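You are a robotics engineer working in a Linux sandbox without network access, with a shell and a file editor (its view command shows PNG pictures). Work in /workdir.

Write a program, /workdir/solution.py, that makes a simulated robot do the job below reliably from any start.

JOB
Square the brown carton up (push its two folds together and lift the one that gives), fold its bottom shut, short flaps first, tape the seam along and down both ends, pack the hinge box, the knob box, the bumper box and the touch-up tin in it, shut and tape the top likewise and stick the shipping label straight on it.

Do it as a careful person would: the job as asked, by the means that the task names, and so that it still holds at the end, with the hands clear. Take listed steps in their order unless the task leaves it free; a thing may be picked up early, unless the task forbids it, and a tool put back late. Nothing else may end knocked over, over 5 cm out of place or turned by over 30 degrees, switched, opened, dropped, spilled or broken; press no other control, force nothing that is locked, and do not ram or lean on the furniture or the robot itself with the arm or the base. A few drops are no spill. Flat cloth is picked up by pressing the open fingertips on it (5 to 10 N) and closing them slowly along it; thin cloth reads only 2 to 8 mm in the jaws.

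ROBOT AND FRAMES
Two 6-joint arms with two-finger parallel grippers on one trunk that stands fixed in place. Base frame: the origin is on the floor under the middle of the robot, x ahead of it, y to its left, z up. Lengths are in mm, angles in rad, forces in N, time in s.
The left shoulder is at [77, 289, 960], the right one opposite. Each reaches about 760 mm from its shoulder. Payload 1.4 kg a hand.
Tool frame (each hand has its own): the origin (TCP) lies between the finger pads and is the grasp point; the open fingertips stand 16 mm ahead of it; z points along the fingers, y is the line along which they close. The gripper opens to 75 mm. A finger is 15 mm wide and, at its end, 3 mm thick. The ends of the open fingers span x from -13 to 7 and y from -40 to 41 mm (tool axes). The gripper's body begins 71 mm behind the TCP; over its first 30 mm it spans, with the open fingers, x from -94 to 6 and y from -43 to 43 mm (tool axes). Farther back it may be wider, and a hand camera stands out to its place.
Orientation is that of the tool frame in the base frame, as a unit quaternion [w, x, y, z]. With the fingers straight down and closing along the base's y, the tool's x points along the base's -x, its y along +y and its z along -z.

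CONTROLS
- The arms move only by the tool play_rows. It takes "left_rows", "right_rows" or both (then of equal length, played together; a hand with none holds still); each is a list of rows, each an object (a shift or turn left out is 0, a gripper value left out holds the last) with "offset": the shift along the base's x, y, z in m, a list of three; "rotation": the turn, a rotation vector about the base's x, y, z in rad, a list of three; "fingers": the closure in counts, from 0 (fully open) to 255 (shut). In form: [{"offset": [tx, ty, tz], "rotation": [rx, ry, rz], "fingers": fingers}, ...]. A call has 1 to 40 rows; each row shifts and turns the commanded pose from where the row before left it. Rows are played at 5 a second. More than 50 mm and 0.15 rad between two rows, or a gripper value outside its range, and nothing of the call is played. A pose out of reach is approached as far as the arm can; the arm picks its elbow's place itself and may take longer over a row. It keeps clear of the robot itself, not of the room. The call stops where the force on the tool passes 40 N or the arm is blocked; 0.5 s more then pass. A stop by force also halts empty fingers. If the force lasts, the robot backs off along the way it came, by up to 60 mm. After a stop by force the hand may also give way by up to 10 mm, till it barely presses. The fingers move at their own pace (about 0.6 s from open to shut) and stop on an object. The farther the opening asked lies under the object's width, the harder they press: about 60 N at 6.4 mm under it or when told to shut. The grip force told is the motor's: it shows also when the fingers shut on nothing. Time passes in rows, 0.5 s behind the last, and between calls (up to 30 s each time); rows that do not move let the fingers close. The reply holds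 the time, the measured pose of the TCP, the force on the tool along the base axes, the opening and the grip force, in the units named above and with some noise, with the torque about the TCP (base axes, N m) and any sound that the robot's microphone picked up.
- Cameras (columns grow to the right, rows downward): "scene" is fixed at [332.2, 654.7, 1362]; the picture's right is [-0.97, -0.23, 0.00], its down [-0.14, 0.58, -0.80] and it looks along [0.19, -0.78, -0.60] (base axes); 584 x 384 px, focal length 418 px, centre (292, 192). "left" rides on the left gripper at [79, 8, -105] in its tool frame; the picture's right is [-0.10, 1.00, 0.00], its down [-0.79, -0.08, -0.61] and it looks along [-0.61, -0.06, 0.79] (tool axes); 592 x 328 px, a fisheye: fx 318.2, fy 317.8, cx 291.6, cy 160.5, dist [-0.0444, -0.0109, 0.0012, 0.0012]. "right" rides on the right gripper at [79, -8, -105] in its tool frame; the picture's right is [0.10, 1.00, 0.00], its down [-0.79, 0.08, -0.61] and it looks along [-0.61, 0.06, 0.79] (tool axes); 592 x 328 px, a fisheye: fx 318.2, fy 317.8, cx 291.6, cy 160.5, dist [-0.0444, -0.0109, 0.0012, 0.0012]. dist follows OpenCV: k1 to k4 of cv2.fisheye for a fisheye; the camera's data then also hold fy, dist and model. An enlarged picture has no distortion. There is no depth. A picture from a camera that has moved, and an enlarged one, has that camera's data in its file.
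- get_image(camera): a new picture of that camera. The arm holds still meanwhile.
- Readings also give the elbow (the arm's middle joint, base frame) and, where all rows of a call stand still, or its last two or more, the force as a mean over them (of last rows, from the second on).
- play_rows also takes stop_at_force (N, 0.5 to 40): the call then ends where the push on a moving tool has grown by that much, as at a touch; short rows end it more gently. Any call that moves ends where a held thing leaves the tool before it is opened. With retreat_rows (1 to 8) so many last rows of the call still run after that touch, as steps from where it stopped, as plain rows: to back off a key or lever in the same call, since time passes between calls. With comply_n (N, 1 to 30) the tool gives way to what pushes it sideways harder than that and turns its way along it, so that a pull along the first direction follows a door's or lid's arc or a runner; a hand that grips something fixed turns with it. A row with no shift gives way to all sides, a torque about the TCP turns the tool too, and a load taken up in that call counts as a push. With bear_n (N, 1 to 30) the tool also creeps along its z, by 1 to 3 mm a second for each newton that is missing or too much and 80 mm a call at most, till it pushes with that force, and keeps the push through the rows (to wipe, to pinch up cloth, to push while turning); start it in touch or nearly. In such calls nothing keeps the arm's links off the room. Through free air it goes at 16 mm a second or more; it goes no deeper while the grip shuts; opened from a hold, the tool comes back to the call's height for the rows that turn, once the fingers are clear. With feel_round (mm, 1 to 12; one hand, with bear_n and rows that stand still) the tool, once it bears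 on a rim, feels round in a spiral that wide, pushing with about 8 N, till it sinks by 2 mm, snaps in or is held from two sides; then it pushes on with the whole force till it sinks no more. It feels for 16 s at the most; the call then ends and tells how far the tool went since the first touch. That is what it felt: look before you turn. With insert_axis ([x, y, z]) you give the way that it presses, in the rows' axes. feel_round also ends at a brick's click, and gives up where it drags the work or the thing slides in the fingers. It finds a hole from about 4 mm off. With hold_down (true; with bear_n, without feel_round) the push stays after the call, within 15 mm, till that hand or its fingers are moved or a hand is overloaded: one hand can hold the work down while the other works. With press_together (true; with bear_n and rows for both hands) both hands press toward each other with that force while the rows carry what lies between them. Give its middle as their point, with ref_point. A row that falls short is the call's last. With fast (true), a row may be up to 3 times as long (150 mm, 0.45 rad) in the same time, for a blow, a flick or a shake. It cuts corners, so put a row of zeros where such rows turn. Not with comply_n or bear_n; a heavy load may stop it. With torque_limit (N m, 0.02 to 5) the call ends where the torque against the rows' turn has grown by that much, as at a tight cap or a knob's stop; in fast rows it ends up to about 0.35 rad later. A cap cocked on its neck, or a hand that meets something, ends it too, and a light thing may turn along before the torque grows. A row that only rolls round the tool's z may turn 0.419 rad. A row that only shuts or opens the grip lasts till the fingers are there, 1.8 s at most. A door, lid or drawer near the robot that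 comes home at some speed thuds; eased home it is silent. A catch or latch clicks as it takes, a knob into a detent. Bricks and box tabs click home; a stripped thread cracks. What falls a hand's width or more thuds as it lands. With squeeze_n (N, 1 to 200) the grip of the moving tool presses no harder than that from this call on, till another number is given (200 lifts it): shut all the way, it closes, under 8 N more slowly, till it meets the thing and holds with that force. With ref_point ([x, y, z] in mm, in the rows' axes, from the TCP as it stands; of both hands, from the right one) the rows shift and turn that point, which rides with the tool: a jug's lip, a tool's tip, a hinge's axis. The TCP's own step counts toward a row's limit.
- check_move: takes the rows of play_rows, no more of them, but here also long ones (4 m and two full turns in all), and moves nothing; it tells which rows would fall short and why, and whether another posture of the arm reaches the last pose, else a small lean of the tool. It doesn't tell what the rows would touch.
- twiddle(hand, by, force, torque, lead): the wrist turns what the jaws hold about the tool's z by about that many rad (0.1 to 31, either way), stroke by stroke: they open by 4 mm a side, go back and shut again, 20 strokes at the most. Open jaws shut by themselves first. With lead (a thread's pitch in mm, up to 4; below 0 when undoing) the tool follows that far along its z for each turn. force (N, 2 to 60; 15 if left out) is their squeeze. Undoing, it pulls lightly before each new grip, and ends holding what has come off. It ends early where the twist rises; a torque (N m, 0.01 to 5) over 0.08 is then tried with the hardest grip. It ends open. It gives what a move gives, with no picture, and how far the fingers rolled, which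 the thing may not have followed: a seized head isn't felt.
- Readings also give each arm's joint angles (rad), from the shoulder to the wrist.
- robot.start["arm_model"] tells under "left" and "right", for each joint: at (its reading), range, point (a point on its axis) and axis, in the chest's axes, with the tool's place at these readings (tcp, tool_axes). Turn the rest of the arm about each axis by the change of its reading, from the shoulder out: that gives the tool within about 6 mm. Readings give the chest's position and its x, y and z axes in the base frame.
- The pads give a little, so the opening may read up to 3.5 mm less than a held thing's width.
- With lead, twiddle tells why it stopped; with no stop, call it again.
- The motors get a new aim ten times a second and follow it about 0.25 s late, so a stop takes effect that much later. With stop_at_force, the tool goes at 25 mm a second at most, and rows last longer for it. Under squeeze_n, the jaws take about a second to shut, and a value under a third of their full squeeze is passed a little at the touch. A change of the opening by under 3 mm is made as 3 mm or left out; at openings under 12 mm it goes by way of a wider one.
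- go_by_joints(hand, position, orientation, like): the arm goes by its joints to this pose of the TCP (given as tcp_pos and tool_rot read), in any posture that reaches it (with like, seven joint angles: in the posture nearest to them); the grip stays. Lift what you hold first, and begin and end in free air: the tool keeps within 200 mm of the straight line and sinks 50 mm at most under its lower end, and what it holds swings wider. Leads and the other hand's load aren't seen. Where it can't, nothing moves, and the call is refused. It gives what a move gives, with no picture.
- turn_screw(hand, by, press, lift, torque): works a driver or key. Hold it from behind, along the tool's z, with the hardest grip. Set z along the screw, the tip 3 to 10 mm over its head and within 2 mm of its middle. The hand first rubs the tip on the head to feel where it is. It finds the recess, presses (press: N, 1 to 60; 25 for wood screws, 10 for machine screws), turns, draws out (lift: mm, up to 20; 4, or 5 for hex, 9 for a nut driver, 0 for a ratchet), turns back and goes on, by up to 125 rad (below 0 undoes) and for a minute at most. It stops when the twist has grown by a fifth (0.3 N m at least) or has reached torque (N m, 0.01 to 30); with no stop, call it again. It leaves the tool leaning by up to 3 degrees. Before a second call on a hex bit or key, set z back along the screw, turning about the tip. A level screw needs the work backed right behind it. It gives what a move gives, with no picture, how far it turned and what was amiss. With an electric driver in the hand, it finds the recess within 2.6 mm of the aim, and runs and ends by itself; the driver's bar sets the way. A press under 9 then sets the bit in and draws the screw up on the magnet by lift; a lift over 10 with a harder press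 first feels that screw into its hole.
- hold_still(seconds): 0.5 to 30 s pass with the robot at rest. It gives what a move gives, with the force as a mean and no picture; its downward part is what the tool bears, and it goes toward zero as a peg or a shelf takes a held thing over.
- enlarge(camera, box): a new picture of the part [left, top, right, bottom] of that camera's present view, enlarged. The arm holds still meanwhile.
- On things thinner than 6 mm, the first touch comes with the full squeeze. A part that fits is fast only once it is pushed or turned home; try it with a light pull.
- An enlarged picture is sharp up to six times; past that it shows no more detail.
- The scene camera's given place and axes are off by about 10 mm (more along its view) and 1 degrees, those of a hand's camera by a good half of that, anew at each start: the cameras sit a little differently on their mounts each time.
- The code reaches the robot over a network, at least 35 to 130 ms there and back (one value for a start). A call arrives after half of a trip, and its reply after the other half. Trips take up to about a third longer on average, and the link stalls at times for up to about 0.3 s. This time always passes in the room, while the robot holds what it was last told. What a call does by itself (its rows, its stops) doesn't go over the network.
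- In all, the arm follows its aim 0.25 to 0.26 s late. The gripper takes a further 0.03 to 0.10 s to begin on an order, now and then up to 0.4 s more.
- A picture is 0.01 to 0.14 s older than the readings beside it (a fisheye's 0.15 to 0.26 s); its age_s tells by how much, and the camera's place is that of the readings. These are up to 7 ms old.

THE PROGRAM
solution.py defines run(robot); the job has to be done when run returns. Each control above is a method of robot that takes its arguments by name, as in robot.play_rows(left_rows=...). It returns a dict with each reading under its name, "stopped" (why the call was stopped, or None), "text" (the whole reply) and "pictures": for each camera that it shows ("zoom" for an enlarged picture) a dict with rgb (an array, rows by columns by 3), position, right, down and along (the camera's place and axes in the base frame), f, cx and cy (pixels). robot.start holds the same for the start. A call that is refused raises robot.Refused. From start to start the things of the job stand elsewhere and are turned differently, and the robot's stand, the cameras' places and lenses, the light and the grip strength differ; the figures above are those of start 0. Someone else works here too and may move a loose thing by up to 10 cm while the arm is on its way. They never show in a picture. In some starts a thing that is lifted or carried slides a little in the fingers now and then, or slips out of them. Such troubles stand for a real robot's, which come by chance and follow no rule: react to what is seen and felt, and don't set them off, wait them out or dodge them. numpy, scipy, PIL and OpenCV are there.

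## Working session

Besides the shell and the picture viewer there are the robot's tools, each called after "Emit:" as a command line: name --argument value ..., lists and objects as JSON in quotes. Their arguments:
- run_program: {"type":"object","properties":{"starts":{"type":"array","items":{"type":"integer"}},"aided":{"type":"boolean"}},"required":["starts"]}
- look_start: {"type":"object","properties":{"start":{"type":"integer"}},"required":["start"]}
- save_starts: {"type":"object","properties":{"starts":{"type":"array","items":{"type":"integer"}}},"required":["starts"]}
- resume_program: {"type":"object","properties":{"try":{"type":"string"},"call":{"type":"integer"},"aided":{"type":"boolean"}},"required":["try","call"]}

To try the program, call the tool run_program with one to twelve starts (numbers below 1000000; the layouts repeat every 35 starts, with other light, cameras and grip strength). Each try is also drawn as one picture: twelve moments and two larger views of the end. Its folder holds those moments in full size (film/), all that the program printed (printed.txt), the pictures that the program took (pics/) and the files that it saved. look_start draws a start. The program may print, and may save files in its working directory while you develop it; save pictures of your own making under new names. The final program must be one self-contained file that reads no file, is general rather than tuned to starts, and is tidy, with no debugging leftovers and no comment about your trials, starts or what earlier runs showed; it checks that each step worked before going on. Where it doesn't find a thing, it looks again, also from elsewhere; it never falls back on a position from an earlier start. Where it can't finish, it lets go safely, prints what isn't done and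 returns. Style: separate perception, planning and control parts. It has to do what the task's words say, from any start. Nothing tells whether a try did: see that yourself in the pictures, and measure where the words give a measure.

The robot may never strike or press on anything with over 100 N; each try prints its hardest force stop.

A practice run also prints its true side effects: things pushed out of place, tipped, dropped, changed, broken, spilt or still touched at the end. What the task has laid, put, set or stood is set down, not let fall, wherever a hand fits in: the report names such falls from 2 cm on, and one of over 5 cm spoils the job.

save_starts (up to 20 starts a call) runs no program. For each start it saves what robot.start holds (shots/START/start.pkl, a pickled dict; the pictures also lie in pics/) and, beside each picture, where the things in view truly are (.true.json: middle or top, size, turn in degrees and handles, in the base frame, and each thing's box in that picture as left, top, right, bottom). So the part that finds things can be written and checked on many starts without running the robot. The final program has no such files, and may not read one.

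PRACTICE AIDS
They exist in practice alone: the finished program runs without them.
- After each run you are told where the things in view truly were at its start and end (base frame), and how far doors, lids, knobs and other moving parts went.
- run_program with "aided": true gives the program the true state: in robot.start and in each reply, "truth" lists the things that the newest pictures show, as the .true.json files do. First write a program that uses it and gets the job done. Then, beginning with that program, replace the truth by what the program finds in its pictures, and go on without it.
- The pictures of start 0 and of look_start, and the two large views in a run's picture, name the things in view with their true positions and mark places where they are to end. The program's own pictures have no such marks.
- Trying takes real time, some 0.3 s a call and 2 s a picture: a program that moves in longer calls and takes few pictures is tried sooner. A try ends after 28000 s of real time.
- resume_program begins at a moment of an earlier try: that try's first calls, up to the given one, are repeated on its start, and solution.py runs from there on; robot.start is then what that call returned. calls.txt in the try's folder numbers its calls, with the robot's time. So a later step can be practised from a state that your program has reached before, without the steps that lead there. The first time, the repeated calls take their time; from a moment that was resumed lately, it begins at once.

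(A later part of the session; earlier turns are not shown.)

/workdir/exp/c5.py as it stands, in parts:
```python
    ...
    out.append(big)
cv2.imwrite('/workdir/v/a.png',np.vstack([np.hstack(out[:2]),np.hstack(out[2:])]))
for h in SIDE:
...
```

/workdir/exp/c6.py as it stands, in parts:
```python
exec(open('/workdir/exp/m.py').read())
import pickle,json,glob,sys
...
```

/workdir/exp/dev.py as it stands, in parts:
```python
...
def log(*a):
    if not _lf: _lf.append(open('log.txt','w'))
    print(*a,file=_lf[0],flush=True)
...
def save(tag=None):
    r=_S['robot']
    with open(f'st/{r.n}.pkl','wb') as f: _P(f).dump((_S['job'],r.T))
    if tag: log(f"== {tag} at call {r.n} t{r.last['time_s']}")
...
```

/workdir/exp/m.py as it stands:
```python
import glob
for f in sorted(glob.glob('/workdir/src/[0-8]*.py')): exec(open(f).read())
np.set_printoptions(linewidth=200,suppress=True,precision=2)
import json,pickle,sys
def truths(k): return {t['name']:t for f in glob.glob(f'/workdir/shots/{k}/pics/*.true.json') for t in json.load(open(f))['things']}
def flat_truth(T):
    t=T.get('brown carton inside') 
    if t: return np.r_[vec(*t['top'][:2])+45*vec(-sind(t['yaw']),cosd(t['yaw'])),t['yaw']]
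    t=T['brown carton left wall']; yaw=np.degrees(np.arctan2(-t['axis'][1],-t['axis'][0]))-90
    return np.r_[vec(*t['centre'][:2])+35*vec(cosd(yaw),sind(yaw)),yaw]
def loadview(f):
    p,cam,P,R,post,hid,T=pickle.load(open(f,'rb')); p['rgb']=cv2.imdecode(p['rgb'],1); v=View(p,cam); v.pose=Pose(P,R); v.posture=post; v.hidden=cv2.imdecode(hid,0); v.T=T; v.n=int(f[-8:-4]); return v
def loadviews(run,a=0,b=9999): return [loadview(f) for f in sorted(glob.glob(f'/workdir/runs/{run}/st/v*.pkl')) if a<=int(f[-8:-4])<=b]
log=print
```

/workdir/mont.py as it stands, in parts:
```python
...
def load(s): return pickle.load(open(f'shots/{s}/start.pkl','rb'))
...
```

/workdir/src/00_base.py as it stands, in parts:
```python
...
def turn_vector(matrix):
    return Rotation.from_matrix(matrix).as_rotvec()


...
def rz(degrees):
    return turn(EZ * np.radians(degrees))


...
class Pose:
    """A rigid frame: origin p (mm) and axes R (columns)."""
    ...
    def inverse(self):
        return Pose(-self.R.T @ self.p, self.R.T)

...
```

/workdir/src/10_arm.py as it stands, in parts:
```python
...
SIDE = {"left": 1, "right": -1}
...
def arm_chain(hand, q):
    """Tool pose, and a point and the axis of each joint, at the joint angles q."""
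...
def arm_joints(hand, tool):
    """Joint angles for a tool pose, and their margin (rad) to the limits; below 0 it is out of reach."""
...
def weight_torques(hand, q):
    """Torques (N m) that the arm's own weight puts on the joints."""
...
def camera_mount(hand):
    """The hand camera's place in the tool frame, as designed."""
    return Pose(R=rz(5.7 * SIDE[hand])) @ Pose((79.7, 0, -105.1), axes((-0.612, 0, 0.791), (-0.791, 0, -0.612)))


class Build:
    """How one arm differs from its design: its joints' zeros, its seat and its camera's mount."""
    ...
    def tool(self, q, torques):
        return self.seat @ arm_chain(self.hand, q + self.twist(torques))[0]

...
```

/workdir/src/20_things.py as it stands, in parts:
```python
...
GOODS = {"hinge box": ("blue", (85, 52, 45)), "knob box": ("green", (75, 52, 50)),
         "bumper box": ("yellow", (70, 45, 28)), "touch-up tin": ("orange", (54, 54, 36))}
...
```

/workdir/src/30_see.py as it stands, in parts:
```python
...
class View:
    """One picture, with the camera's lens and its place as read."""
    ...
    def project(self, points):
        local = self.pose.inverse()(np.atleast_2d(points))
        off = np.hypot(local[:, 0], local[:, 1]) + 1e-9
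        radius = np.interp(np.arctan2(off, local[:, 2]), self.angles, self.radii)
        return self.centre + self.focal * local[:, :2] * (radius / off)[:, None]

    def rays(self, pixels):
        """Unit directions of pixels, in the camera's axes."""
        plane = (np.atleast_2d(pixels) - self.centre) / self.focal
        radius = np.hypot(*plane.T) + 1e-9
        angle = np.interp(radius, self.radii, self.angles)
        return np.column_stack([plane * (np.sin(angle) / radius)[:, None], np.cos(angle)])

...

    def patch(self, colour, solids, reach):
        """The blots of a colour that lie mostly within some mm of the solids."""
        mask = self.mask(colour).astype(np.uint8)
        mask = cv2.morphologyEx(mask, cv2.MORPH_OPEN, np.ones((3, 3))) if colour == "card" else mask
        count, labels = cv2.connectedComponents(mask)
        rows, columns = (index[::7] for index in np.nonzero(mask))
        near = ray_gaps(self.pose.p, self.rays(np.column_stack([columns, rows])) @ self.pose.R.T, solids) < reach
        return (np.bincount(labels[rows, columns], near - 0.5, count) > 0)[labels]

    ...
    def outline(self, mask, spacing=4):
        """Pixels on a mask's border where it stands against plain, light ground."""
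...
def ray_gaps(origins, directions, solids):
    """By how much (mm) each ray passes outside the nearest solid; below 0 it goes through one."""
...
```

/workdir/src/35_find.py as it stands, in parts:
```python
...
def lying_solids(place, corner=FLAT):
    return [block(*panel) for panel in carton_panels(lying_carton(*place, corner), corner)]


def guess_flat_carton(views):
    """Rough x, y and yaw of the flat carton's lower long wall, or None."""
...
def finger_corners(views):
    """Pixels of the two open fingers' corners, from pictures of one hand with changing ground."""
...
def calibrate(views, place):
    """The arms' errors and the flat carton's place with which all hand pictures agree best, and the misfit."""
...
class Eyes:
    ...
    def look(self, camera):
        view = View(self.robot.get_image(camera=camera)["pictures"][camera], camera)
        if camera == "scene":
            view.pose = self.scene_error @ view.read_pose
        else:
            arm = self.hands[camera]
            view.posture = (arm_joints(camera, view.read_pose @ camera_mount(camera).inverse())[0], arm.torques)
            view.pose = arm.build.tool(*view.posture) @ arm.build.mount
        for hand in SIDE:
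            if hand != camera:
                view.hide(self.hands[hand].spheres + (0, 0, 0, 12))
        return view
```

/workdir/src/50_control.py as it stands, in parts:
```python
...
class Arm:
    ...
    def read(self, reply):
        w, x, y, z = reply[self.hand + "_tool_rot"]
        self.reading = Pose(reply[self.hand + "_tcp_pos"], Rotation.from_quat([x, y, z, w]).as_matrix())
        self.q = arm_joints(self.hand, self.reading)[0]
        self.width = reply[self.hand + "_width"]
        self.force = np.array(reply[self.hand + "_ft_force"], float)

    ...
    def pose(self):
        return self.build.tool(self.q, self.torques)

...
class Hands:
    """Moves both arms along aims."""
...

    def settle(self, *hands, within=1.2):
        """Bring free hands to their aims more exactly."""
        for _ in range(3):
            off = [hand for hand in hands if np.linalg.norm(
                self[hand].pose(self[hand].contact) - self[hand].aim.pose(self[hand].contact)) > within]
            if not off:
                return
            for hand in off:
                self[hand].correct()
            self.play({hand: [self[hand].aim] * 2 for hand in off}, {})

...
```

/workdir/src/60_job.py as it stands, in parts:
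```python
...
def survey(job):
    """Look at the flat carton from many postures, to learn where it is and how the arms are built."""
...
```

Emit:
run_program --starts '[8,3,21,13]' --aided true

```text
start 8: the program ran to its end; ended at 62 s after 38 calls; force stops 0; side effects: none; picture: runs/025_start8/film.png
truly, at the start (base frame, mm): brown carton middle [425.0, 155.0, 742.0], turned -90.0 degrees; hinge box middle [325.0, -199.0, 762.0], turned -158.0 degrees; brown carton inside top [380.0, 155.0, 828.0], turned -90.0 degrees; knob box middle [343.0, -383.0, 765.0], turned -12.0 degrees; bumper box middle [368.0, -297.0, 754.0], turned 104.0 degrees; touch-up tin middle [454.0, -314.0, 758.0], turned -143.0 degrees; shipping label middle [615.0, -260.0, 815.0], turned -90.0 degrees; brown carton front bottom flap middle [331.0, 155.0, 742.0], turned to 0.0 degrees (shut 90.0, open 0.0); brown carton left bottom flap middle [335.0, 190.0, 749.0], turned to 0.0 degrees (shut 90.0, open 0.0); brown carton back bottom flap middle [331.0, -15.0, 752.0], turned to 0.0 degrees (shut 90.0, open 0.0); brown carton left wall middle [425.0, 190.0, 749.0], turned to 2.0 degrees (shut 90.0, open 0.0); brown carton back wall middle [425.0, -15.0, 752.0], turned to 178.0 degrees (shut 90.0, open 0.0); brown carton front top flap middle [519.0, 155.0, 742.0], turned to 0.0 degrees (shut 90.0, open 0.0); brown carton left top flap middle [515.0, 190.0, 749.0], turned to 0.0 degrees (shut 90.0, open 0.0); brown carton back top flap middle [519.0, -15.0, 752.0], turned to 0.0 degrees (shut 90.0, open 0.0); red tape gun middle [444.0, 402.0, 769.0], turned 5.0 degrees
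truly, at the end (base frame, mm): brown carton middle [425.0, 155.0, 742.0], turned -90.0 degrees; hinge box middle [325.0, -199.0, 762.0], turned -158.0 degrees; brown carton inside top [380.0, 155.0, 828.0], turned -90.0 degrees; knob box middle [343.0, -383.0, 765.0], turned -12.0 degrees; bumper box middle [368.0, -297.0, 754.0], turned 104.0 degrees; touch-up tin middle [454.0, -314.0, 758.0], turned -143.0 degrees; shipping label middle [615.0, -260.0, 815.0], turned -90.0 degrees; red tape gun middle [444.0, 402.0, 769.0], turned 5.0 degrees; brown carton left bottom flap middle [335.0, 190.0, 749.0], turned to 0.0 degrees (shut 90.0, open 0.0); green profile block middle [370.0, -500.0, 761.0], turned -90.0 degrees; brown carton front bottom flap middle [331.0, 155.0, 742.0], turned to 0.0 degrees (shut 90.0, open 0.0); brown carton left wall middle [425.0, 190.0, 749.0], turned to 2.0 degrees (shut 90.0, open 0.0); orange profile block middle [320.0, -558.0, 761.0], turned -90.0 degrees; yellow profile block middle [490.0, -500.0, 761.0], turned -90.0 degrees; red profile block middle [430.0, -558.0, 761.0], turned -90.0 degrees; brown carton left top flap middle [515.0, 190.0, 749.0], turned to 0.0 degrees (shut 90.0, open 0.0)
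truly, parts that move: brown carton front bottom flap turns from 90 (shut) to 0 (open) degrees: 0 at the start, 0 to 0 on the way, 0 at the end; brown carton left bottom flap turns from 90 (shut) to 0 (open) degrees: 0 at the start, 0 to 0 on the way, 0 at the end; brown carton back bottom flap turns from 90 (shut) to 0 (open) degrees: 0 at the start, 0 to 0 on the way, 0 at the end; brown carton left wall turns from 90 (shut) to 0 (open) degrees: 2 at the start, 2 to 2 on the way, 2 at the end; brown carton back wall turns from 90 (shut) to 0 (open) degrees: 178 at the start, 178 to 178 on the way, 178 at the end; brown carton front top flap turns from 90 (shut) to 0 (open) degrees: 0 at the start, 0 to 0 on the way, 0 at the end; brown carton left top flap turns from 90 (shut) to 0 (open) degrees: 0 at the start, 0 to 0 on the way, 0 at the end; brown carton back top flap turns from 90 (shut) to 0 (open) degrees: 0 at the start, 0 to 0 on the way, 0 at the end

start 3: the program ran to its end; ended at 64 s after 38 calls; force stops 0; side effects: none; picture: runs/025_start3/film.png
truly, at the start (base frame, mm): brown carton middle [464.0, 142.0, 742.0], turned -103.0 degrees; hinge box middle [415.0, -220.0, 762.0], turned -132.0 degrees; brown carton inside top [421.0, 151.0, 828.0], turned -103.0 degrees; knob box middle [307.0, -166.0, 765.0], turned 161.0 degrees; bumper box middle [368.0, -339.0, 754.0], turned 54.0 degrees; touch-up tin middle [559.0, -402.0, 758.0], turned 153.0 degrees; shipping label middle [603.0, -248.0, 815.0], turned -105.0 degrees; orange profile block middle [320.0, -558.0, 761.0], turned -90.0 degrees; green profile block middle [370.0, -500.0, 761.0], turned -90.0 degrees; red profile block middle [430.0, -558.0,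 761.0], turned -90.0 degrees; brown carton back bottom flap middle [335.0, -4.0, 752.0], turned to 0.0 degrees (shut 90.0, open 0.0); brown carton front bottom flap middle [373.0, 162.0, 742.0], turned to 0.0 degrees (shut 90.0, open 0.0); yellow profile block middle [490.0, -500.0, 761.0], turned -90.0 degrees; brown carton left bottom flap middle [384.0, 196.0, 749.0], turned to 0.0 degrees (shut 90.0, open 0.0); brown carton back wall middle [427.0, -24.0, 752.0], turned to 178.0 degrees (shut 90.0, open 0.0); brown carton right wall middle [419.0, -59.0, 745.0], turned to 2.0 degrees (shut 90.0, open 0.0)
truly, at the end (base frame, mm): brown carton middle [464.0, 142.0, 742.0], turned -103.0 degrees; hinge box middle [415.0, -220.0, 762.0], turned -132.0 degrees; brown carton inside top [421.0, 151.0, 828.0], turned -103.0 degrees; knob box middle [307.0, -166.0, 765.0], turned 161.0 degrees; bumper box middle [368.0, -339.0, 754.0], turned 54.0 degrees; touch-up tin middle [559.0, -402.0, 758.0], turned 153.0 degrees; shipping label middle [603.0, -248.0, 815.0], turned -105.0 degrees; red tape gun middle [425.0, 375.0, 769.0], turned 2.0 degrees; green profile block middle [370.0, -500.0, 761.0], turned -90.0 degrees; brown carton left bottom flap middle [384.0, 196.0, 749.0], turned to 0.0 degrees (shut 90.0, open 0.0); brown carton front bottom flap middle [373.0, 162.0, 742.0], turned to 0.0 degrees (shut 90.0, open 0.0); orange profile block middle [320.0, -558.0, 761.0], turned -90.0 degrees; yellow profile block middle [490.0, -500.0, 761.0], turned -90.0 degrees; brown carton left wall middle [472.0, 176.0, 749.0], turned to 2.0 degrees (shut 90.0, open 0.0); red profile block middle [430.0, -558.0, 761.0], turned -90.0 degrees; brown carton right bottom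 flap middle [331.0, -39.0, 745.0], turned to -0.0 degrees (shut 90.0, open 0.0)
truly, parts that move: brown carton back bottom flap turns from 90 (shut) to 0 (open) degrees: 0 at the start, 0 to 0 on the way, 0 at the end; brown carton front bottom flap turns from 90 (shut) to 0 (open) degrees: 0 at the start, 0 to 0 on the way, 0 at the end; brown carton left bottom flap turns from 90 (shut) to 0 (open) degrees: 0 at the start, 0 to 0 on the way, 0 at the end; brown carton back wall turns from 90 (shut) to 0 (open) degrees: 178 at the start, 178 to 178 on the way, 178 at the end; brown carton right wall turns from 90 (shut) to 0 (open) degrees: 2 at the start, 2 to 2 on the way, 2 at the end; brown carton left wall turns from 90 (shut) to 0 (open) degrees: 2 at the start, 2 to 2 on the way, 2 at the end; brown carton back top flap turns from 90 (shut) to 0 (open) degrees: 0 at the start, 0 to 0 on the way, 0 at the end; brown carton front top flap turns from 90 (shut) to 0 (open) degrees: 0 at the start, 0 to 0 on the way, 0 at the end

start 21: the program ran to its end; ended at 62 s after 38 calls; force stops 0; side effects: none; picture: runs/025_start21/film.png
truly, at the start (base frame, mm): brown carton middle [435.0, 286.0, 742.0], turned -12.0 degrees; hinge box middle [595.0, 6.0, 762.0], turned 2.0 degrees; brown carton inside top [426.0, 242.0, 828.0], turned -12.0 degrees; knob box middle [492.0, -90.0, 765.0], turned -2.0 degrees; bumper box middle [387.0, 12.0, 754.0], turned -23.0 degrees; touch-up tin middle [601.0, -130.0, 758.0], turned -162.0 degrees; shipping label middle [709.0, -84.0, 815.0], turned -108.0 degrees; orange profile block middle [370.0, -408.0, 761.0], turned -90.0 degrees; green profile block middle [420.0, -350.0, 761.0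], turned -90.0 degrees; red profile block middle [480.0, -408.0, 761.0], turned -90.0 degrees; brown carton left bottom flap middle [382.0, 205.0, 749.0], turned to 0.0 degrees (shut 90.0, open 0.0); brown carton front bottom flap middle [415.0, 194.0, 742.0], turned to 0.0 degrees (shut 90.0, open 0.0); brown carton left wall middle [401.0, 293.0, 749.0], turned to 2.0 degrees (shut 90.0, open 0.0); yellow profile block middle [540.0, -350.0, 761.0], turned -90.0 degrees; purple profile block middle [590.0, -408.0, 761.0], turned -90.0 degrees; wooden kit tray middle [502.0, -574.0, 752.0], turned -90.0 degrees
truly, at the end (base frame, mm): brown carton middle [435.0, 286.0, 742.0], turned -12.0 degrees; hinge box middle [595.0, 6.0, 762.0], turned 2.0 degrees; brown carton inside top [426.0, 242.0, 828.0], turned -12.0 degrees; knob box middle [492.0, -90.0, 765.0], turned -2.0 degrees; bumper box middle [387.0, 12.0, 754.0], turned -23.0 degrees; touch-up tin middle [601.0, -130.0, 758.0], turned -162.0 degrees; shipping label middle [709.0, -84.0, 815.0], turned -108.0 degrees; orange profile block middle [370.0, -408.0, 761.0], turned -90.0 degrees; green profile block middle [420.0, -350.0, 761.0], turned -90.0 degrees; brown carton left wall middle [401.0, 293.0, 749.0], turned to 2.0 degrees (shut 90.0, open 0.0); brown carton left top flap middle [420.0, 381.0, 749.0], turned to 0.0 degrees (shut 90.0, open 0.0); brown carton front top flap middle [455.0, 377.0, 742.0], turned to 0.0 degrees (shut 90.0, open 0.0); brown carton left bottom flap middle [382.0, 205.0, 749.0], turned to 0.0 degrees (shut 90.0, open 0.0); red profile block middle [480.0, -408.0, 761.0], turned -90.0 degrees; brown carton front bottom flap middle [415.0, 194.0, 742.0], turned to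 0.0 degrees (shut 90.0, open 0.0); yellow profile block middle [540.0, -350.0, 761.0], turned -90.0 degrees
truly, parts that move: brown carton left bottom flap turns from 90 (shut) to 0 (open) degrees: 0 at the start, 0 to 0 on the way, 0 at the end; brown carton front bottom flap turns from 90 (shut) to 0 (open) degrees: 0 at the start, 0 to 0 on the way, 0 at the end; brown carton left wall turns from 90 (shut) to 0 (open) degrees: 2 at the start, 2 to 2 on the way, 2 at the end; brown carton left top flap turns from 90 (shut) to 0 (open) degrees: 0 at the start, 0 to 0 on the way, 0 at the end; brown carton front top flap turns from 90 (shut) to 0 (open) degrees: 0 at the start, 0 to 0 on the way, 0 at the end; brown carton back bottom flap turns from 90 (shut) to 0 (open) degrees: 0 at the start, 0 to 0 on the way, 0 at the end; brown carton back wall turns from 90 (shut) to 0 (open) degrees: 178 at the start, 178 to 178 on the way, 178 at the end; brown carton back top flap turns from 90 (shut) to 0 (open) degrees: 0 at the start, 0 to 0 on the way, 0 at the end

start 13: the program ran to its end; ended at 63 s after 38 calls; force stops 0; side effects: none; picture: runs/025_start13/film.png
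truly, at the start (base frame, mm): hinge box middle [390.0, -180.0, 762.0], turned 8.0 degrees; brown carton inside top [391.0, 141.0, 828.0], turned -81.0 degrees; knob box middle [338.0, -271.0, 765.0], turned 88.0 degrees; bumper box middle [499.0, -214.0, 754.0], turned -174.0 degrees; touch-up tin middle [434.0, -313.0, 758.0], turned -107.0 degrees; shipping label middle [624.0, -183.0, 815.0], turned -91.0 degrees; brown carton left bottom flap middle [341.0, 169.0, 749.0], turned to 0.0 degrees (shut 90.0, open 0.0); brown carton front bottom flap middle [342.0, 134.0, 742.0], turned to 0.0 degrees (shut 90.0, open 0.0); orange profile block middle [320.0, -508.0, 761.0], turned -90.0 degrees; brown carton left wall middle [430.0, 183.0, 749.0], turned to 2.0 degrees (shut 90.0, open 0.0); green profile block middle [370.0, -450.0, 761.0], turned -90.0 degrees; brown carton back bottom flap middle [368.0, -34.0, 752.0], turned to 0.0 degrees (shut 90.0, open 0.0); red profile block middle [430.0, -508.0, 761.0], turned -90.0 degrees; brown carton back wall middle [460.0, -20.0, 752.0], turned to 178.0 degrees (shut 90.0, open 0.0); brown carton left top flap middle [519.0, 196.0, 749.0], turned to 0.0 degrees (shut 90.0, open 0.0); brown carton front top flap middle [528.0, 162.0, 742.0], turned to 0.0 degrees (shut 90.0, open 0.0)
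truly, at the end (base frame, mm): brown carton middle [435.0, 148.0, 742.0], turned -81.0 degrees; hinge box middle [390.0, -180.0, 762.0], turned 8.0 degrees; brown carton inside top [391.0, 141.0, 828.0], turned -81.0 degrees; knob box middle [338.0, -271.0, 765.0], turned 88.0 degrees; bumper box middle [499.0, -214.0, 754.0], turned -174.0 degrees; touch-up tin middle [434.0, -313.0, 758.0], turned -107.0 degrees; shipping label middle [624.0, -183.0, 815.0], turned -91.0 degrees; green profile block middle [370.0, -450.0, 761.0], turned -90.0 degrees; orange profile block middle [320.0, -508.0, 761.0], turned -90.0 degrees; brown carton left bottom flap middle [341.0, 169.0, 749.0], turned to 0.0 degrees (shut 90.0, open 0.0); red profile block middle [430.0, -508.0, 761.0], turned -90.0 degrees; yellow profile block middle [490.0, -450.0, 761.0], turned -90.0 degrees; brown carton left wall middle [430.0, 183.0, 749.0], turned to 2.0 degrees (shut 90.0, open 0.0); brown carton front bottom flap middle [342.0, 134.0, 742.0], turned to 0.0 degrees (shut 90.0, open 0.0); red tape gun middle [540.0, 455.0, 769.0], turned -2.0 degrees; brown carton back bottom flap middle [368.0, -34.0, 752.0], turned to 0.0 degrees (shut 90.0, open 0.0)
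truly, parts that move: brown carton left bottom flap turns from 90 (shut) to 0 (open) degrees: 0 at the start, 0 to 0 on the way, 0 at the end; brown carton front bottom flap turns from 90 (shut) to 0 (open) degrees: 0 at the start, 0 to 0 on the way, 0 at the end; brown carton left wall turns from 90 (shut) to 0 (open) degrees: 2 at the start, 2 to 2 on the way, 2 at the end; brown carton back bottom flap turns from 90 (shut) to 0 (open) degrees: 0 at the start, 0 to 0 on the way, 0 at the end; brown carton back wall turns from 90 (shut) to 0 (open) degrees: 178 at the start, 178 to 178 on the way, 178 at the end; brown carton left top flap turns from 90 (shut) to 0 (open) degrees: 0 at the start, 0 to 0 on the way, 0 at the end; brown carton front top flap turns from 90 (shut) to 0 (open) degrees: 0 at the start, 0 to 0 on the way, 0 at the end; brown carton right wall turns from 90 (shut) to 0 (open) degrees: 2 at the start, 2 to 2 on the way, 2 at the end
```

```bash
cd /workdir && grep -hE "CAL|TRUE|==|STOP|TEXT|ERR" runs/025*/log.txt | cut -c1-260; grep '^#' runs/025_start8/log.txt | cut -c1-110| head -8
```

```text
CAL [434.4 148.5 -81.1] 1.1889023681371798 [ 0.2 -0.   1.4 -1.6  0.2  0.3 -0.7 -0.2  0.2 -0.5 -2.2 -0.   0.4  0.6 -0.3 -1.  -0.5 -1. ] [-0.4  0.3  1.6 -0.3 -0.8 -0.7  0.8  0.3  0.4  0.1 -2.4 -0.1 -1.  -0.9  0.3  0.4  0.4 -0.4]
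== survey at call 38 t61.1
TRUE {'name': 'brown carton', 'centre': [435.0, 148.0, 742.0], 'size': [240.0, 101.0, 4.0], 'yaw': -81.0, 'tilt': 0, 'foot_top_z': [740.0, 743.0]} 170.0452423095703
CAL [430.7 287.6 -12.3] 4.216781544915672 [-0.3  0.3  0.1  0.5 -0.4 -1.9  0.6 -0.5 -1.5 -0.4 -3.1  0.1 -0.2  0.  -1.8 -0.4  0.3 -0.1] [ 0.1 -0.5 -0.7 -0.1  0.3  0.6 -0.5  0.4 -1.3  0.4 -0.6  0.   0.3 -0.6 -1.8  0.  -0.5  0.8]
== survey at call 38 t59.8
TRUE {'name': 'brown carton', 'centre': [435.0, 286.0, 742.0], 'size': [240.0, 101.0, 4.0], 'yaw': -12.0, 'tilt': 0, 'foot_top_z': [740.0, 743.0]} 167.08115005493164
CAL [ 458.7  137.5 -102.5] 1.730624734418791 [-0.4  0.9  0.7 -0.1 -1.4 -0.1  0.5  0.1  0.4  0.  -2.2  0.1  0.6 -0.  -0.2 -0.7 -0.1 -0. ] [ 0.2  0.2  0.5 -0.3 -0.  -1.3 -0.5 -0.  -0.4  0.6 -1.7  0.   0.3 -0.5  1.8 -1.2  0.3 -0.9]
== survey at call 38 t61.6
TRUE {'name': 'brown carton', 'centre': [464.0, 142.0, 742.0], 'size': [240.0, 101.0, 4.0], 'yaw': -103.0, 'tilt': 0, 'foot_top_z': [740.0, 743.0]} 167.9572548866272
CAL [417.8 162.7 -88.4] 2.6514669117279728 [-1.4  0.8  0.9  1.6  0.1  0.1  1.5 -0.3 -0.3 -0.5 -2.4  0.3  0.7  1.3  1.4 -0.1  0.3 -0. ] [ 0.3 -1.1  2.  -2.4 -1.5  0.1 -1.1  0.3 -0.4 -1.  -1.2  0.1 -0.1  0.2 -0.3 -0.8 -1.  -0.4]
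== survey at call 38 t60.2
TRUE {'name': 'brown carton', 'centre': [425.0, 155.0, 742.0], 'size': [240.0, 101.0, 4.0], 'yaw': -90.0, 'tilt': 0, 'foot_top_z': [740.0, 743.0]} 167.36568093299866
#1 t1.8 r aim [ 297.3 -315.4 1041.7] err [-0.5  0.1  2.1] [-0.1 -0.3 -0.1] F [3.7 1.3 2. ] w 75.1
#2 t3.4 l aim [243.5  95.  915.2] err [-3.   1.4 -1.4] [0.8 0.5 0.4] F [ 4.4 -3.9  0.3] w 75.1
#4 t7.7 l aim [303.5 226.1 902.5] err [-4.3 -3.  -2.4] [-0.2  0.7 -0.4] F [1.3 0.2 1.4] w 75.1
#6 t11.2 l aim [ 376.1   67.3 1290.3] err [-4.1  1.2  2.9] [-0.3 -1.1 -0.1] F [ 0.3  1.4 -4.6] w 75.1
#8 t15.9 l aim [336.5 236.  930.3] err [-1.9  0.6 -3.6] [0.3 0.8 0.1] F [ 4.6 -2.3  1. ] w 75.1
#10 t19.4 l aim [389.9 291.3 943.7] err [-0.4 -2.6 -2.7] [-0.2 -0.  -0. ] F [-5.9  2.5 -0.6] w 75.1
#12 t22.7 l aim [486.8 120.2 925.1] err [-3.5 -0.4 -4.5] [ 0.5  0.9 -0.1] F [ 5.5 -2.8  0.5] w 75.1
#14 t25.8 l aim [395.1 354.6 903.7] err [ 0.5  0.6 -2.5] [ 0.1  0.1 -0.2] F [-6.2 -1.8 -1.7] w 75.1
```

```bash
cd /workdir && cat > exp/c7.py <<'E'
exec(open('/workdir/exp/m.py').read())
import time
for run in sys.argv[1:]:
    V=[v for v in loadviews(run,0,38) if v.camera!='scene']; t=time.time()
    p0=guess_flat_carton(V); t1=time.time(); p,E,mis=calibrate(V,p0); print(run,p0,p,flat_truth(truths(int(run.split('start')[1])%35)),mis,t1-t,time.time()-t1)
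    for h in SIDE: print((E[h]-Build.USUAL)/Build.SPREAD)
out=[]
for v in V:
    sol=lying_solids(p); px=v.outline(v.patch('card',lying_solids(p0),30),7); b=Build(v.camera,E[v.camera]); v.pose=b.tool(*v.posture)@b.mount
    im=v.rgb[...,::-1].copy(); r=ray_gaps(v.pose.p,v.rays(px)@v.pose.R.T,sol)
    for u,e in zip(px,r): cv2.circle(im,tuple(int(k) for k in u),int(min(12,1+abs(e)*1.5)),(0,0,255) if e>0 else (255,0,0),2)
    for u in finger_corners([w for w in V if w.camera==v.camera]): cv2.circle(im,tuple(int(k) for k in u),4,(0,255,0),-1)
    out.append(cv2.resize(im,None,fx=.5,fy=.5,interpolation=cv2.INTER_AREA))
cv2.imwrite('/workdir/v/a.png',np.vstack([np.hstack(out[i:i+6]) for i in (0,6,12)]))
E
python3 exp/c7.py 025_start8
```

```text
025_start8 [412.59 136.68 -85.  ] [417.78 162.72 -88.39] [425. 155. -90.] 2.651466911711455 0.3724699020385742 1.2937943935394287
[-1.37  0.05  1.19  1.58  0.12  0.15  1.45 -0.33 -0.33 -0.52  0.08  0.28  0.73  1.29  1.42 -0.12  0.26 -0.02]
[ 0.31 -1.85  2.3  -2.41 -1.49  0.09 -1.14  0.26 -0.36 -1.02  1.27  0.06 -0.09  0.22 -0.32 -0.77 -0.96 -0.39]
```

View /workdir/v/a.png

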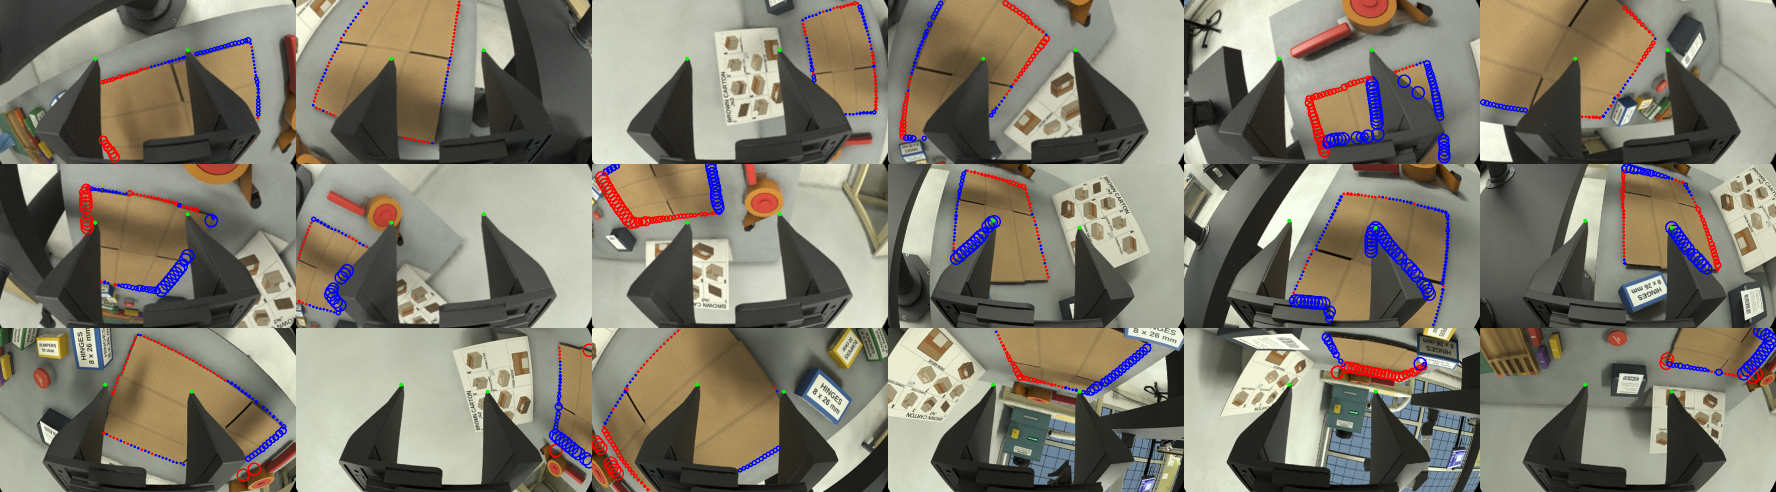

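```bash
cd /workdir && cat >> exp/m.py <<'E'
class _U(pickle.Unpickler):
    def persistent_load(s,i): return None
    def find_class(s,m,n): return globals()[n] if n in globals() and not m.startswith(('numpy','scipy')) else super().find_class(m,n)
def loadjob(run,n): return _U(open(f'/workdir/runs/{run}/st/{n}.pkl','rb')).load()
E
python3 - <<'E'
exec(open('/workdir/exp/m.py').read())
for v in loadviews('025_start8',0,37):
    job,T=loadjob('025_start8',v.n); print(v.n,((v.posture[0]-job.hands[v.camera].q)*1000).round(),v.posture[1]-weight_torques(v.camera,v.posture[0]))
E
head -8 runs/025_start8/calls.txt | cut -c1-100
```

```text
3 [ 1. -3.  4. -4. -2.  2.] [ 0.89  2.1  -0.98  0.24  0.24  0.26]
5 [-1. -2.  5. -4. -2.  3.] [ 0.99 -1.4  -0.11  0.16  0.21 -0.15]
7 [ 1. -2.  3. -1.  3.  3.] [-0.68 -0.31  3.63 -0.45 -0.2  -0.17]
9 [ 2. -2.  2. -2.  2.  3.] [-0.61  2.21 -1.62  0.28 -0.2   0.19]
11 [ 1. -2.  3.  1. -0.  3.] [ 1.07 -1.72  1.64 -0.27 -0.24  0.2 ]
13 [ 2. -2.  3. -4.  0.  3.] [ 1.01  2.2  -1.49  0.32  0.23  0.16]
15 [-1. -3.  4.  1. -2.  2.] [ 0.64 -1.6   1.82 -0.27 -0.17 -0.19]
17 [-2. -3.  2. -1. -2.  1.] [ 0.76  2.46 -0.3  -0.15 -0.19 -0.14]
19 [-0. -4.  4. -1. -1.  5.] [-0.95  1.38 -1.52 -0.13  0.18 -0.26]
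21 [ 0.  5. -6. -3. -0.  3.] [ 0.85 -0.82 -0.7   0.1   0.25 -0.04]
23 [ -2.   7. -15.  14.   2.  -3.] [ 0.39 -3.26  3.59 -0.45 -0.21  0.05]
25 [ 0.  4. -7.  3.  0. -2.] [ 0.42  1.73 -0.12  0.11 -0.2   0.2 ]
27 [-4.  1. -3.  1.  3. -2.] [-0.26 -1.8   1.6   0.13 -0.25  0.15]
29 [-5.  2. -3. -3. -5. -5.] [ 0.86  2.31 -0.55  0.38 -0.17  0.22]
31 [-4.  0. -2. -1. -1. -5.] [-0.5  -1.75 -0.84 -0.15  0.22  0.16]
33 [-1.  5. -8.  4. -1. -0.] [ 0.48 -1.22 -1.04  0.2   0.22 -0.12]
35 [ 1.  4. -8.  5. -1. -0.] [-0.65 -1.    0.16 -0.    0.26  0.05]
37 [-0.  6. -4. -1.  3.  6.] [-1.28  0.75 -1.44 -0.22 -0.28 -0.28]
1 1.8 s play_rows
2 3.4 s play_rows
3 3.4 s get_image
4 7.7 s play_rows
5 7.7 s get_image
6 11.2 s play_rows
7 11.3 s get_image
8 15.9 s play_rows
```

```bash
cd /workdir && python3 - <<'E'
s=open('src/30_see.py').read()
s=s.replace('''    def patch(self''','''    def hide_fingers(self, tool, width, margin):
        """Mark the hand's own fingers and body, and some pixels round them, as not seen."""
        body = list(itertools.product((-94, -20), np.linspace(-60, 60, 7), (-68, -100)))
        fingers = [[(x, side * (width / 2 + y), z) for z, xs, ys in ((16, (6.5, -9), (0, 3.5)), (-30, (6.5, -55), (0, 10)),
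                                                                     (-71, (6.5, -94), (0, 22))) for x in xs for y in ys]
                   for side in (-1, 1)]
        for points in fingers + [body]:
            hull = cv2.convexHull(self.project(tool(points)).astype(np.int32))
            cv2.fillConvexPoly(self.hidden, hull, 1)
            cv2.polylines(self.hidden, [hull], True, 1, 2 * margin)

    def patch(self''')
open('src/30_see.py','w').write(s)
s=open('src/35_find.py').read()
s=s.replace('''        view = View(self.robot.get_image''','''        if camera != "scene":
            self.hands.wait(0.5)
        view = View(self.robot.get_image''')
s=s.replace('''            view.posture = (arm_joints(camera, view.read_pose @ camera_mount(camera).inverse())[0], arm.torques)
            view.pose = arm.build.tool(*view.posture) @ arm.build.mount
''','''            view.posture = (arm.q, arm.torques)
            view.pose = arm.pose @ arm.build.mount
            view.hide_fingers(arm.pose, arm.width, 22 if arm.build.errors is Build.USUAL else 7)
''')
open('src/35_find.py','w').write(s)
s=open('src/50_control.py').read()
s=s.replace('''    def settle(self''','''    def wait(self, seconds):
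        reply = self.robot.hold_still(seconds=seconds)
        for arm in self.arms.values():
            arm.read(reply)

    def settle(self''')
open('src/50_control.py','w').write(s)
E
cat > exp/e12.py <<'E'
def main(robot,job,H):
    w=Hands.wait
    def wait(self,s):
        a={h:self[h].q for h in SIDE}; w(self,s); log('WAIT',*[(self[h].q-a[h])*1000 for h in SIDE])
    Hands.wait=wait
    t=time.time(); survey(job); job.eyes.look('scene'); save('survey'); log('TRUE',robot.T.get('brown carton'),time.time()-t)
E
./mk e12
```

```text
dry ok, rows 236
```

Emit:
run_program --starts '[8]' --aided true

```text
start 8: the program ran to its end; ended at 82 s after 56 calls; force stops 0; side effects: none; picture: runs/026_start8/film.png
truly, at the start (base frame, mm): brown carton middle [425.0, 155.0, 742.0], turned -90.0 degrees; hinge box middle [325.0, -199.0, 762.0], turned -158.0 degrees; brown carton inside top [380.0, 155.0, 828.0], turned -90.0 degrees; knob box middle [343.0, -383.0, 765.0], turned -12.0 degrees; bumper box middle [368.0, -297.0, 754.0], turned 104.0 degrees; touch-up tin middle [454.0, -314.0, 758.0], turned -143.0 degrees; shipping label middle [615.0, -260.0, 815.0], turned -90.0 degrees; brown carton front bottom flap middle [331.0, 155.0, 742.0], turned to 0.0 degrees (shut 90.0, open 0.0); brown carton left bottom flap middle [335.0, 190.0, 749.0], turned to 0.0 degrees (shut 90.0, open 0.0); brown carton back bottom flap middle [331.0, -15.0, 752.0], turned to 0.0 degrees (shut 90.0, open 0.0); brown carton left wall middle [425.0, 190.0, 749.0], turned to 2.0 degrees (shut 90.0, open 0.0); brown carton back wall middle [425.0, -15.0, 752.0], turned to 178.0 degrees (shut 90.0, open 0.0); brown carton front top flap middle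 [519.0, 155.0, 742.0], turned to 0.0 degrees (shut 90.0, open 0.0); brown carton left top flap middle [515.0, 190.0, 749.0], turned to 0.0 degrees (shut 90.0, open 0.0); brown carton back top flap middle [519.0, -15.0, 752.0], turned to 0.0 degrees (shut 90.0, open 0.0); red tape gun middle [444.0, 402.0, 769.0], turned 5.0 degrees
truly, at the end (base frame, mm): brown carton middle [425.0, 155.0, 742.0], turned -90.0 degrees; hinge box middle [325.0, -199.0, 762.0], turned -158.0 degrees; brown carton inside top [380.0, 155.0, 828.0], turned -90.0 degrees; knob box middle [343.0, -383.0, 765.0], turned -12.0 degrees; bumper box middle [368.0, -297.0, 754.0], turned 104.0 degrees; touch-up tin middle [454.0, -314.0, 758.0], turned -143.0 degrees; shipping label middle [615.0, -260.0, 815.0], turned -90.0 degrees; red tape gun middle [444.0, 402.0, 769.0], turned 5.0 degrees; brown carton left bottom flap middle [335.0, 190.0, 749.0], turned to 0.0 degrees (shut 90.0, open 0.0); green profile block middle [370.0, -500.0, 761.0], turned -90.0 degrees; brown carton front bottom flap middle [331.0, 155.0, 742.0], turned to 0.0 degrees (shut 90.0, open 0.0); brown carton left wall middle [425.0, 190.0, 749.0], turned to 2.0 degrees (shut 90.0, open 0.0); orange profile block middle [320.0, -558.0, 761.0], turned -90.0 degrees; yellow profile block middle [490.0, -500.0, 761.0], turned -90.0 degrees; red profile block middle [430.0, -558.0, 761.0], turned -90.0 degrees; brown carton left top flap middle [515.0, 190.0, 749.0], turned to 0.0 degrees (shut 90.0, open 0.0)
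truly, parts that move: brown carton front bottom flap turns from 90 (shut) to 0 (open) degrees: 0 at the start, 0 to 0 on the way, 0 at the end; brown carton left bottom flap turns from 90 (shut) to 0 (open) degrees: 0 at the start, 0 to 0 on the way, 0 at the end; brown carton back bottom flap turns from 90 (shut) to 0 (open) degrees: 0 at the start, 0 to 0 on the way, 0 at the end; brown carton left wall turns from 90 (shut) to 0 (open) degrees: 2 at the start, 2 to 2 on the way, 2 at the end; brown carton back wall turns from 90 (shut) to 0 (open) degrees: 178 at the start, 178 to 178 on the way, 178 at the end; brown carton front top flap turns from 90 (shut) to 0 (open) degrees: 0 at the start, 0 to 0 on the way, 0 at the end; brown carton left top flap turns from 90 (shut) to 0 (open) degrees: 0 at the start, 0 to 0 on the way, 0 at the end; brown carton back top flap turns from 90 (shut) to 0 (open) degrees: 0 at the start, 0 to 0 on the way, 0 at the end
```

```bash
cd /workdir && grep -hE "WAIT" runs/026*/log.txt | head -6; sed -i 's/loadviews(run,0,38)/loadviews(run,0,56)/; s/im=v.rgb\[...,::-1\].copy();/im=v.rgb[...,::-1].copy(); im[v.hidden>0,0]=140;/' exp/c7.py; python3 exp/c7.py 026_start8
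```

```text
WAIT [-0.  -1.8  2.  -3.4 -3.8 -7.9] [-0.5 -0.2  0.9 -0.3 -0.1 -0.4]
WAIT [-0.2  2.1 -1.5  1.9 -2.8 -0.9] [-0.2 -0.5  0.8 -0.3  0.3  1.8]
WAIT [ 0.3  0.8 -1.9  4.2  3.9  2.4] [-1.3  1.6 -1.1  1.8 -2.6 -3. ]
WAIT [ 0.5  0.3 -0.4 -1.5  1.4 -5.8] [-0.1 -0.5  0.8 -0.3 -0.  -0. ]
WAIT [-0.1  1.  -1.5  4.1  0.6 -3.5] [ 0.   1.4 -1.3  1.8  0.6  1.9]
WAIT [-0.4 -1.6  1.2 -2.8 -7.5 -2.9] [ 0.  -0.1  0.5 -0.4  0.   0. ]
026_start8 [412.59 136.68 -85.  ] [419.85 163.57 -88.84] [425. 155. -90.] 0.7714737475565667 0.42985057830810547 2.0008344650268555
[-1.49 -0.28  0.74  1.68 -0.01 -0.01  1.32  0.15 -0.94 -0.76  0.04  0.29  0.56  1.1   1.96 -0.34  0.8  -0.07]
[ 0.26 -0.35  0.79 -2.   -1.49  0.17 -1.3  -0.17  0.64 -0.79 -0.03  0.05 -0.22  0.31  0.23 -0.64 -0.78 -0.04]
```

View /workdir/v/a.png

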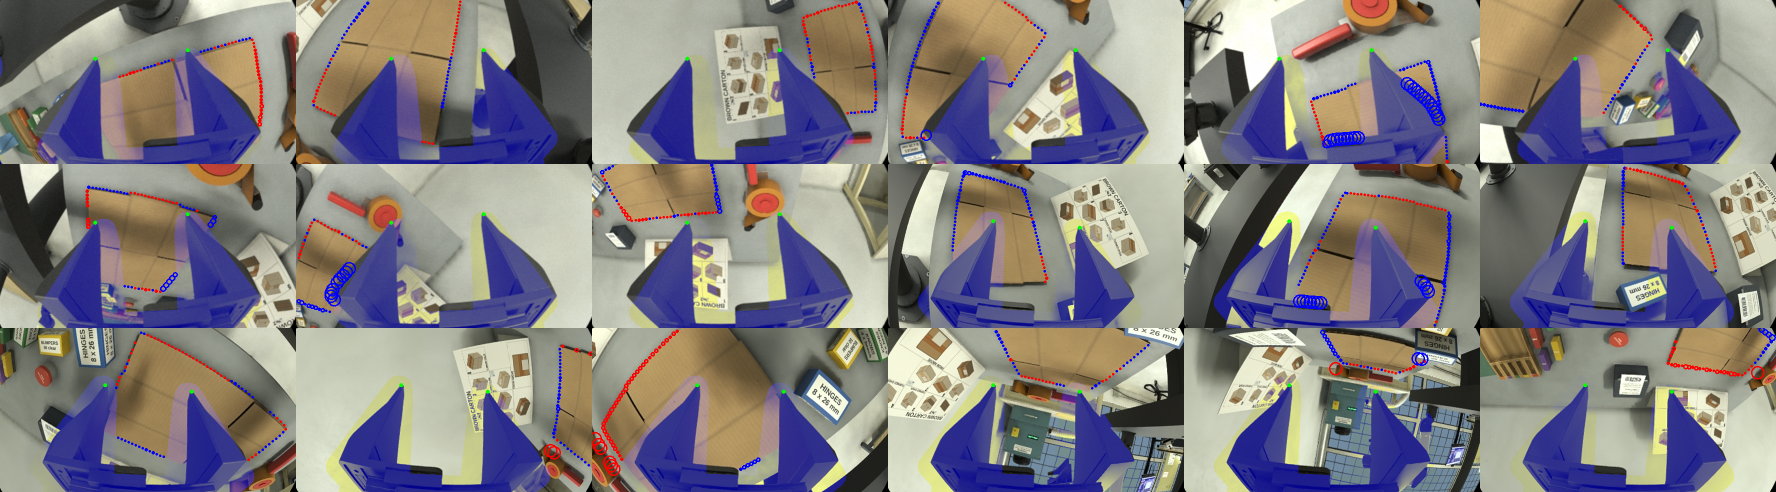

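```bash
cd /workdir && sed -i 's/(-68, -100)))/(-57, -100)))/; s/(-71, (6.5, -94), (0, 22))/(-66, (6.5, -94), (0, 29))/' src/30_see.py; python3 - <<'E'
exec(open('/workdir/exp/m.py').read())
for run in ('9','34'):
  L=pickle.load(open(f'/workdir/runs/011_start{run}/log.pkl','rb'))
  for h in SIDE:
    a=[];b=[];c=[]
    for e in L[1:]:
        if 'pics' in e:
            w,x,y,z=e['r2'][h+'_tool_rot']; T=Pose(e['r2'][h+'_tcp_pos'],Rotation.from_quat([x,y,z,w]).as_matrix()); F=arm_chain(h,np.delete(e['r2'][h+'_joint angles'],2))[0]; C=View(e['pics'][h],h).pose@camera_mount(h).inverse()
            for l,d in ((a,T.inverse()@C),(b,F.inverse()@C),(c,F.inverse()@T)): l.append(np.r_[d.p,1000*turn_vector(d.R)])
    for n,l in (('tcp-cam',a),('fk-cam',b),('fk-tcp',c)): print(h,n,np.mean(l,0),np.std(l,0))
E
```

```text
left tcp-cam [-0.33  0.63  0.19 -0.03 -0.41 -1.61] [0.48 0.19 0.26 0.71 0.71 0.71]
left fk-cam [-0.41  0.72  0.19 -0.13 -0.62 -1.45] [0.6  0.31 0.3  0.82 0.8  1.1 ]
left fk-tcp [-0.09  0.09 -0.01 -0.1  -0.21  0.15] [0.3  0.27 0.21 1.03 1.03 1.46]
right tcp-cam [ 0.53  0.32 -0.52  0.35 -0.32  1.91] [0.39 0.53 0.27 0.87 0.87 0.76]
right fk-cam [ 0.38  0.32 -0.56  0.33 -0.73  1.93] [0.46 0.51 0.28 0.78 0.77 0.79]
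right fk-tcp [-0.15  0.   -0.04 -0.02 -0.42  0.02] [0.27 0.27 0.19 0.89 0.89 1.14]
left tcp-cam [-0.1   0.69  0.03  0.46  0.08 -2.54] [0.47 0.24 0.27 0.68 0.61 0.63]
left fk-cam [-0.16  0.76  0.06  0.31  0.04 -2.64] [0.46 0.3  0.34 0.68 0.93 0.92]
left fk-tcp [-0.05  0.06  0.03 -0.15 -0.04 -0.1 ] [0.31 0.24 0.26 0.89 0.85 0.8 ]
right tcp-cam [ 0.71  0.01 -0.62  0.05  0.34  1.94] [0.28 0.69 0.25 0.81 0.79 0.74]
right fk-cam [ 0.58 -0.02 -0.55  0.18  0.49  1.57] [0.35 0.69 0.27 0.84 0.76 0.98]
right fk-tcp [-0.13 -0.04  0.08  0.13  0.15 -0.37] [0.27 0.25 0.16 0.85 0.85 1.11]
```

```bash
cd /workdir && python3 - <<'E'
exec(open('/workdir/exp/m.py').read())
out=[]
for k in range(35):
    T=truths(k); d=pickle.load(open(f'shots/{k}/start.pkl','rb')); v=View(d['pictures']['scene'],'scene')
    X,Y=np.meshgrid(np.arange(900,100,-5.),np.arange(650,-550,-5.),indexing='ij'); u=v.project(np.column_stack([X.ravel(),Y.ravel(),0*X.ravel()+740])).reshape(*X.shape,2).astype(np.float32)
    im=cv2.remap(v.rgb[...,::-1],u[...,0],u[...,1],cv2.INTER_LINEAR); P=lambda p:np.int32([(650-p[...,1])/5,(900-p[...,0])/5]).T
    def rect(c,s,yaw,col): cv2.polylines(im,[P(Pose((*c[:2],0),rz(yaw))([(a*s[0]/2,b*s[1]/2,0) for a,b in((1,1),(1,-1),(-1,-1),(-1,1))])).copy()],True,col,1)
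    for n,t in T.items():
        if n in GOODS or n in('shipping label','red tape gun'): rect(t['centre'],t['size'],t['yaw'],(0,255,255) if n in GOODS else (255,0,255))
    rect((430,80),(300,300),0,(0,255,0)); cv2.putText(im,str(k),(2,14),0,.5,(0,0,255),2); out.append(im)
cv2.imwrite('v/a.png',np.vstack([np.hstack(out[i:i+7]) for i in range(0,35,7)]))
E
```

```text
(no output)
```

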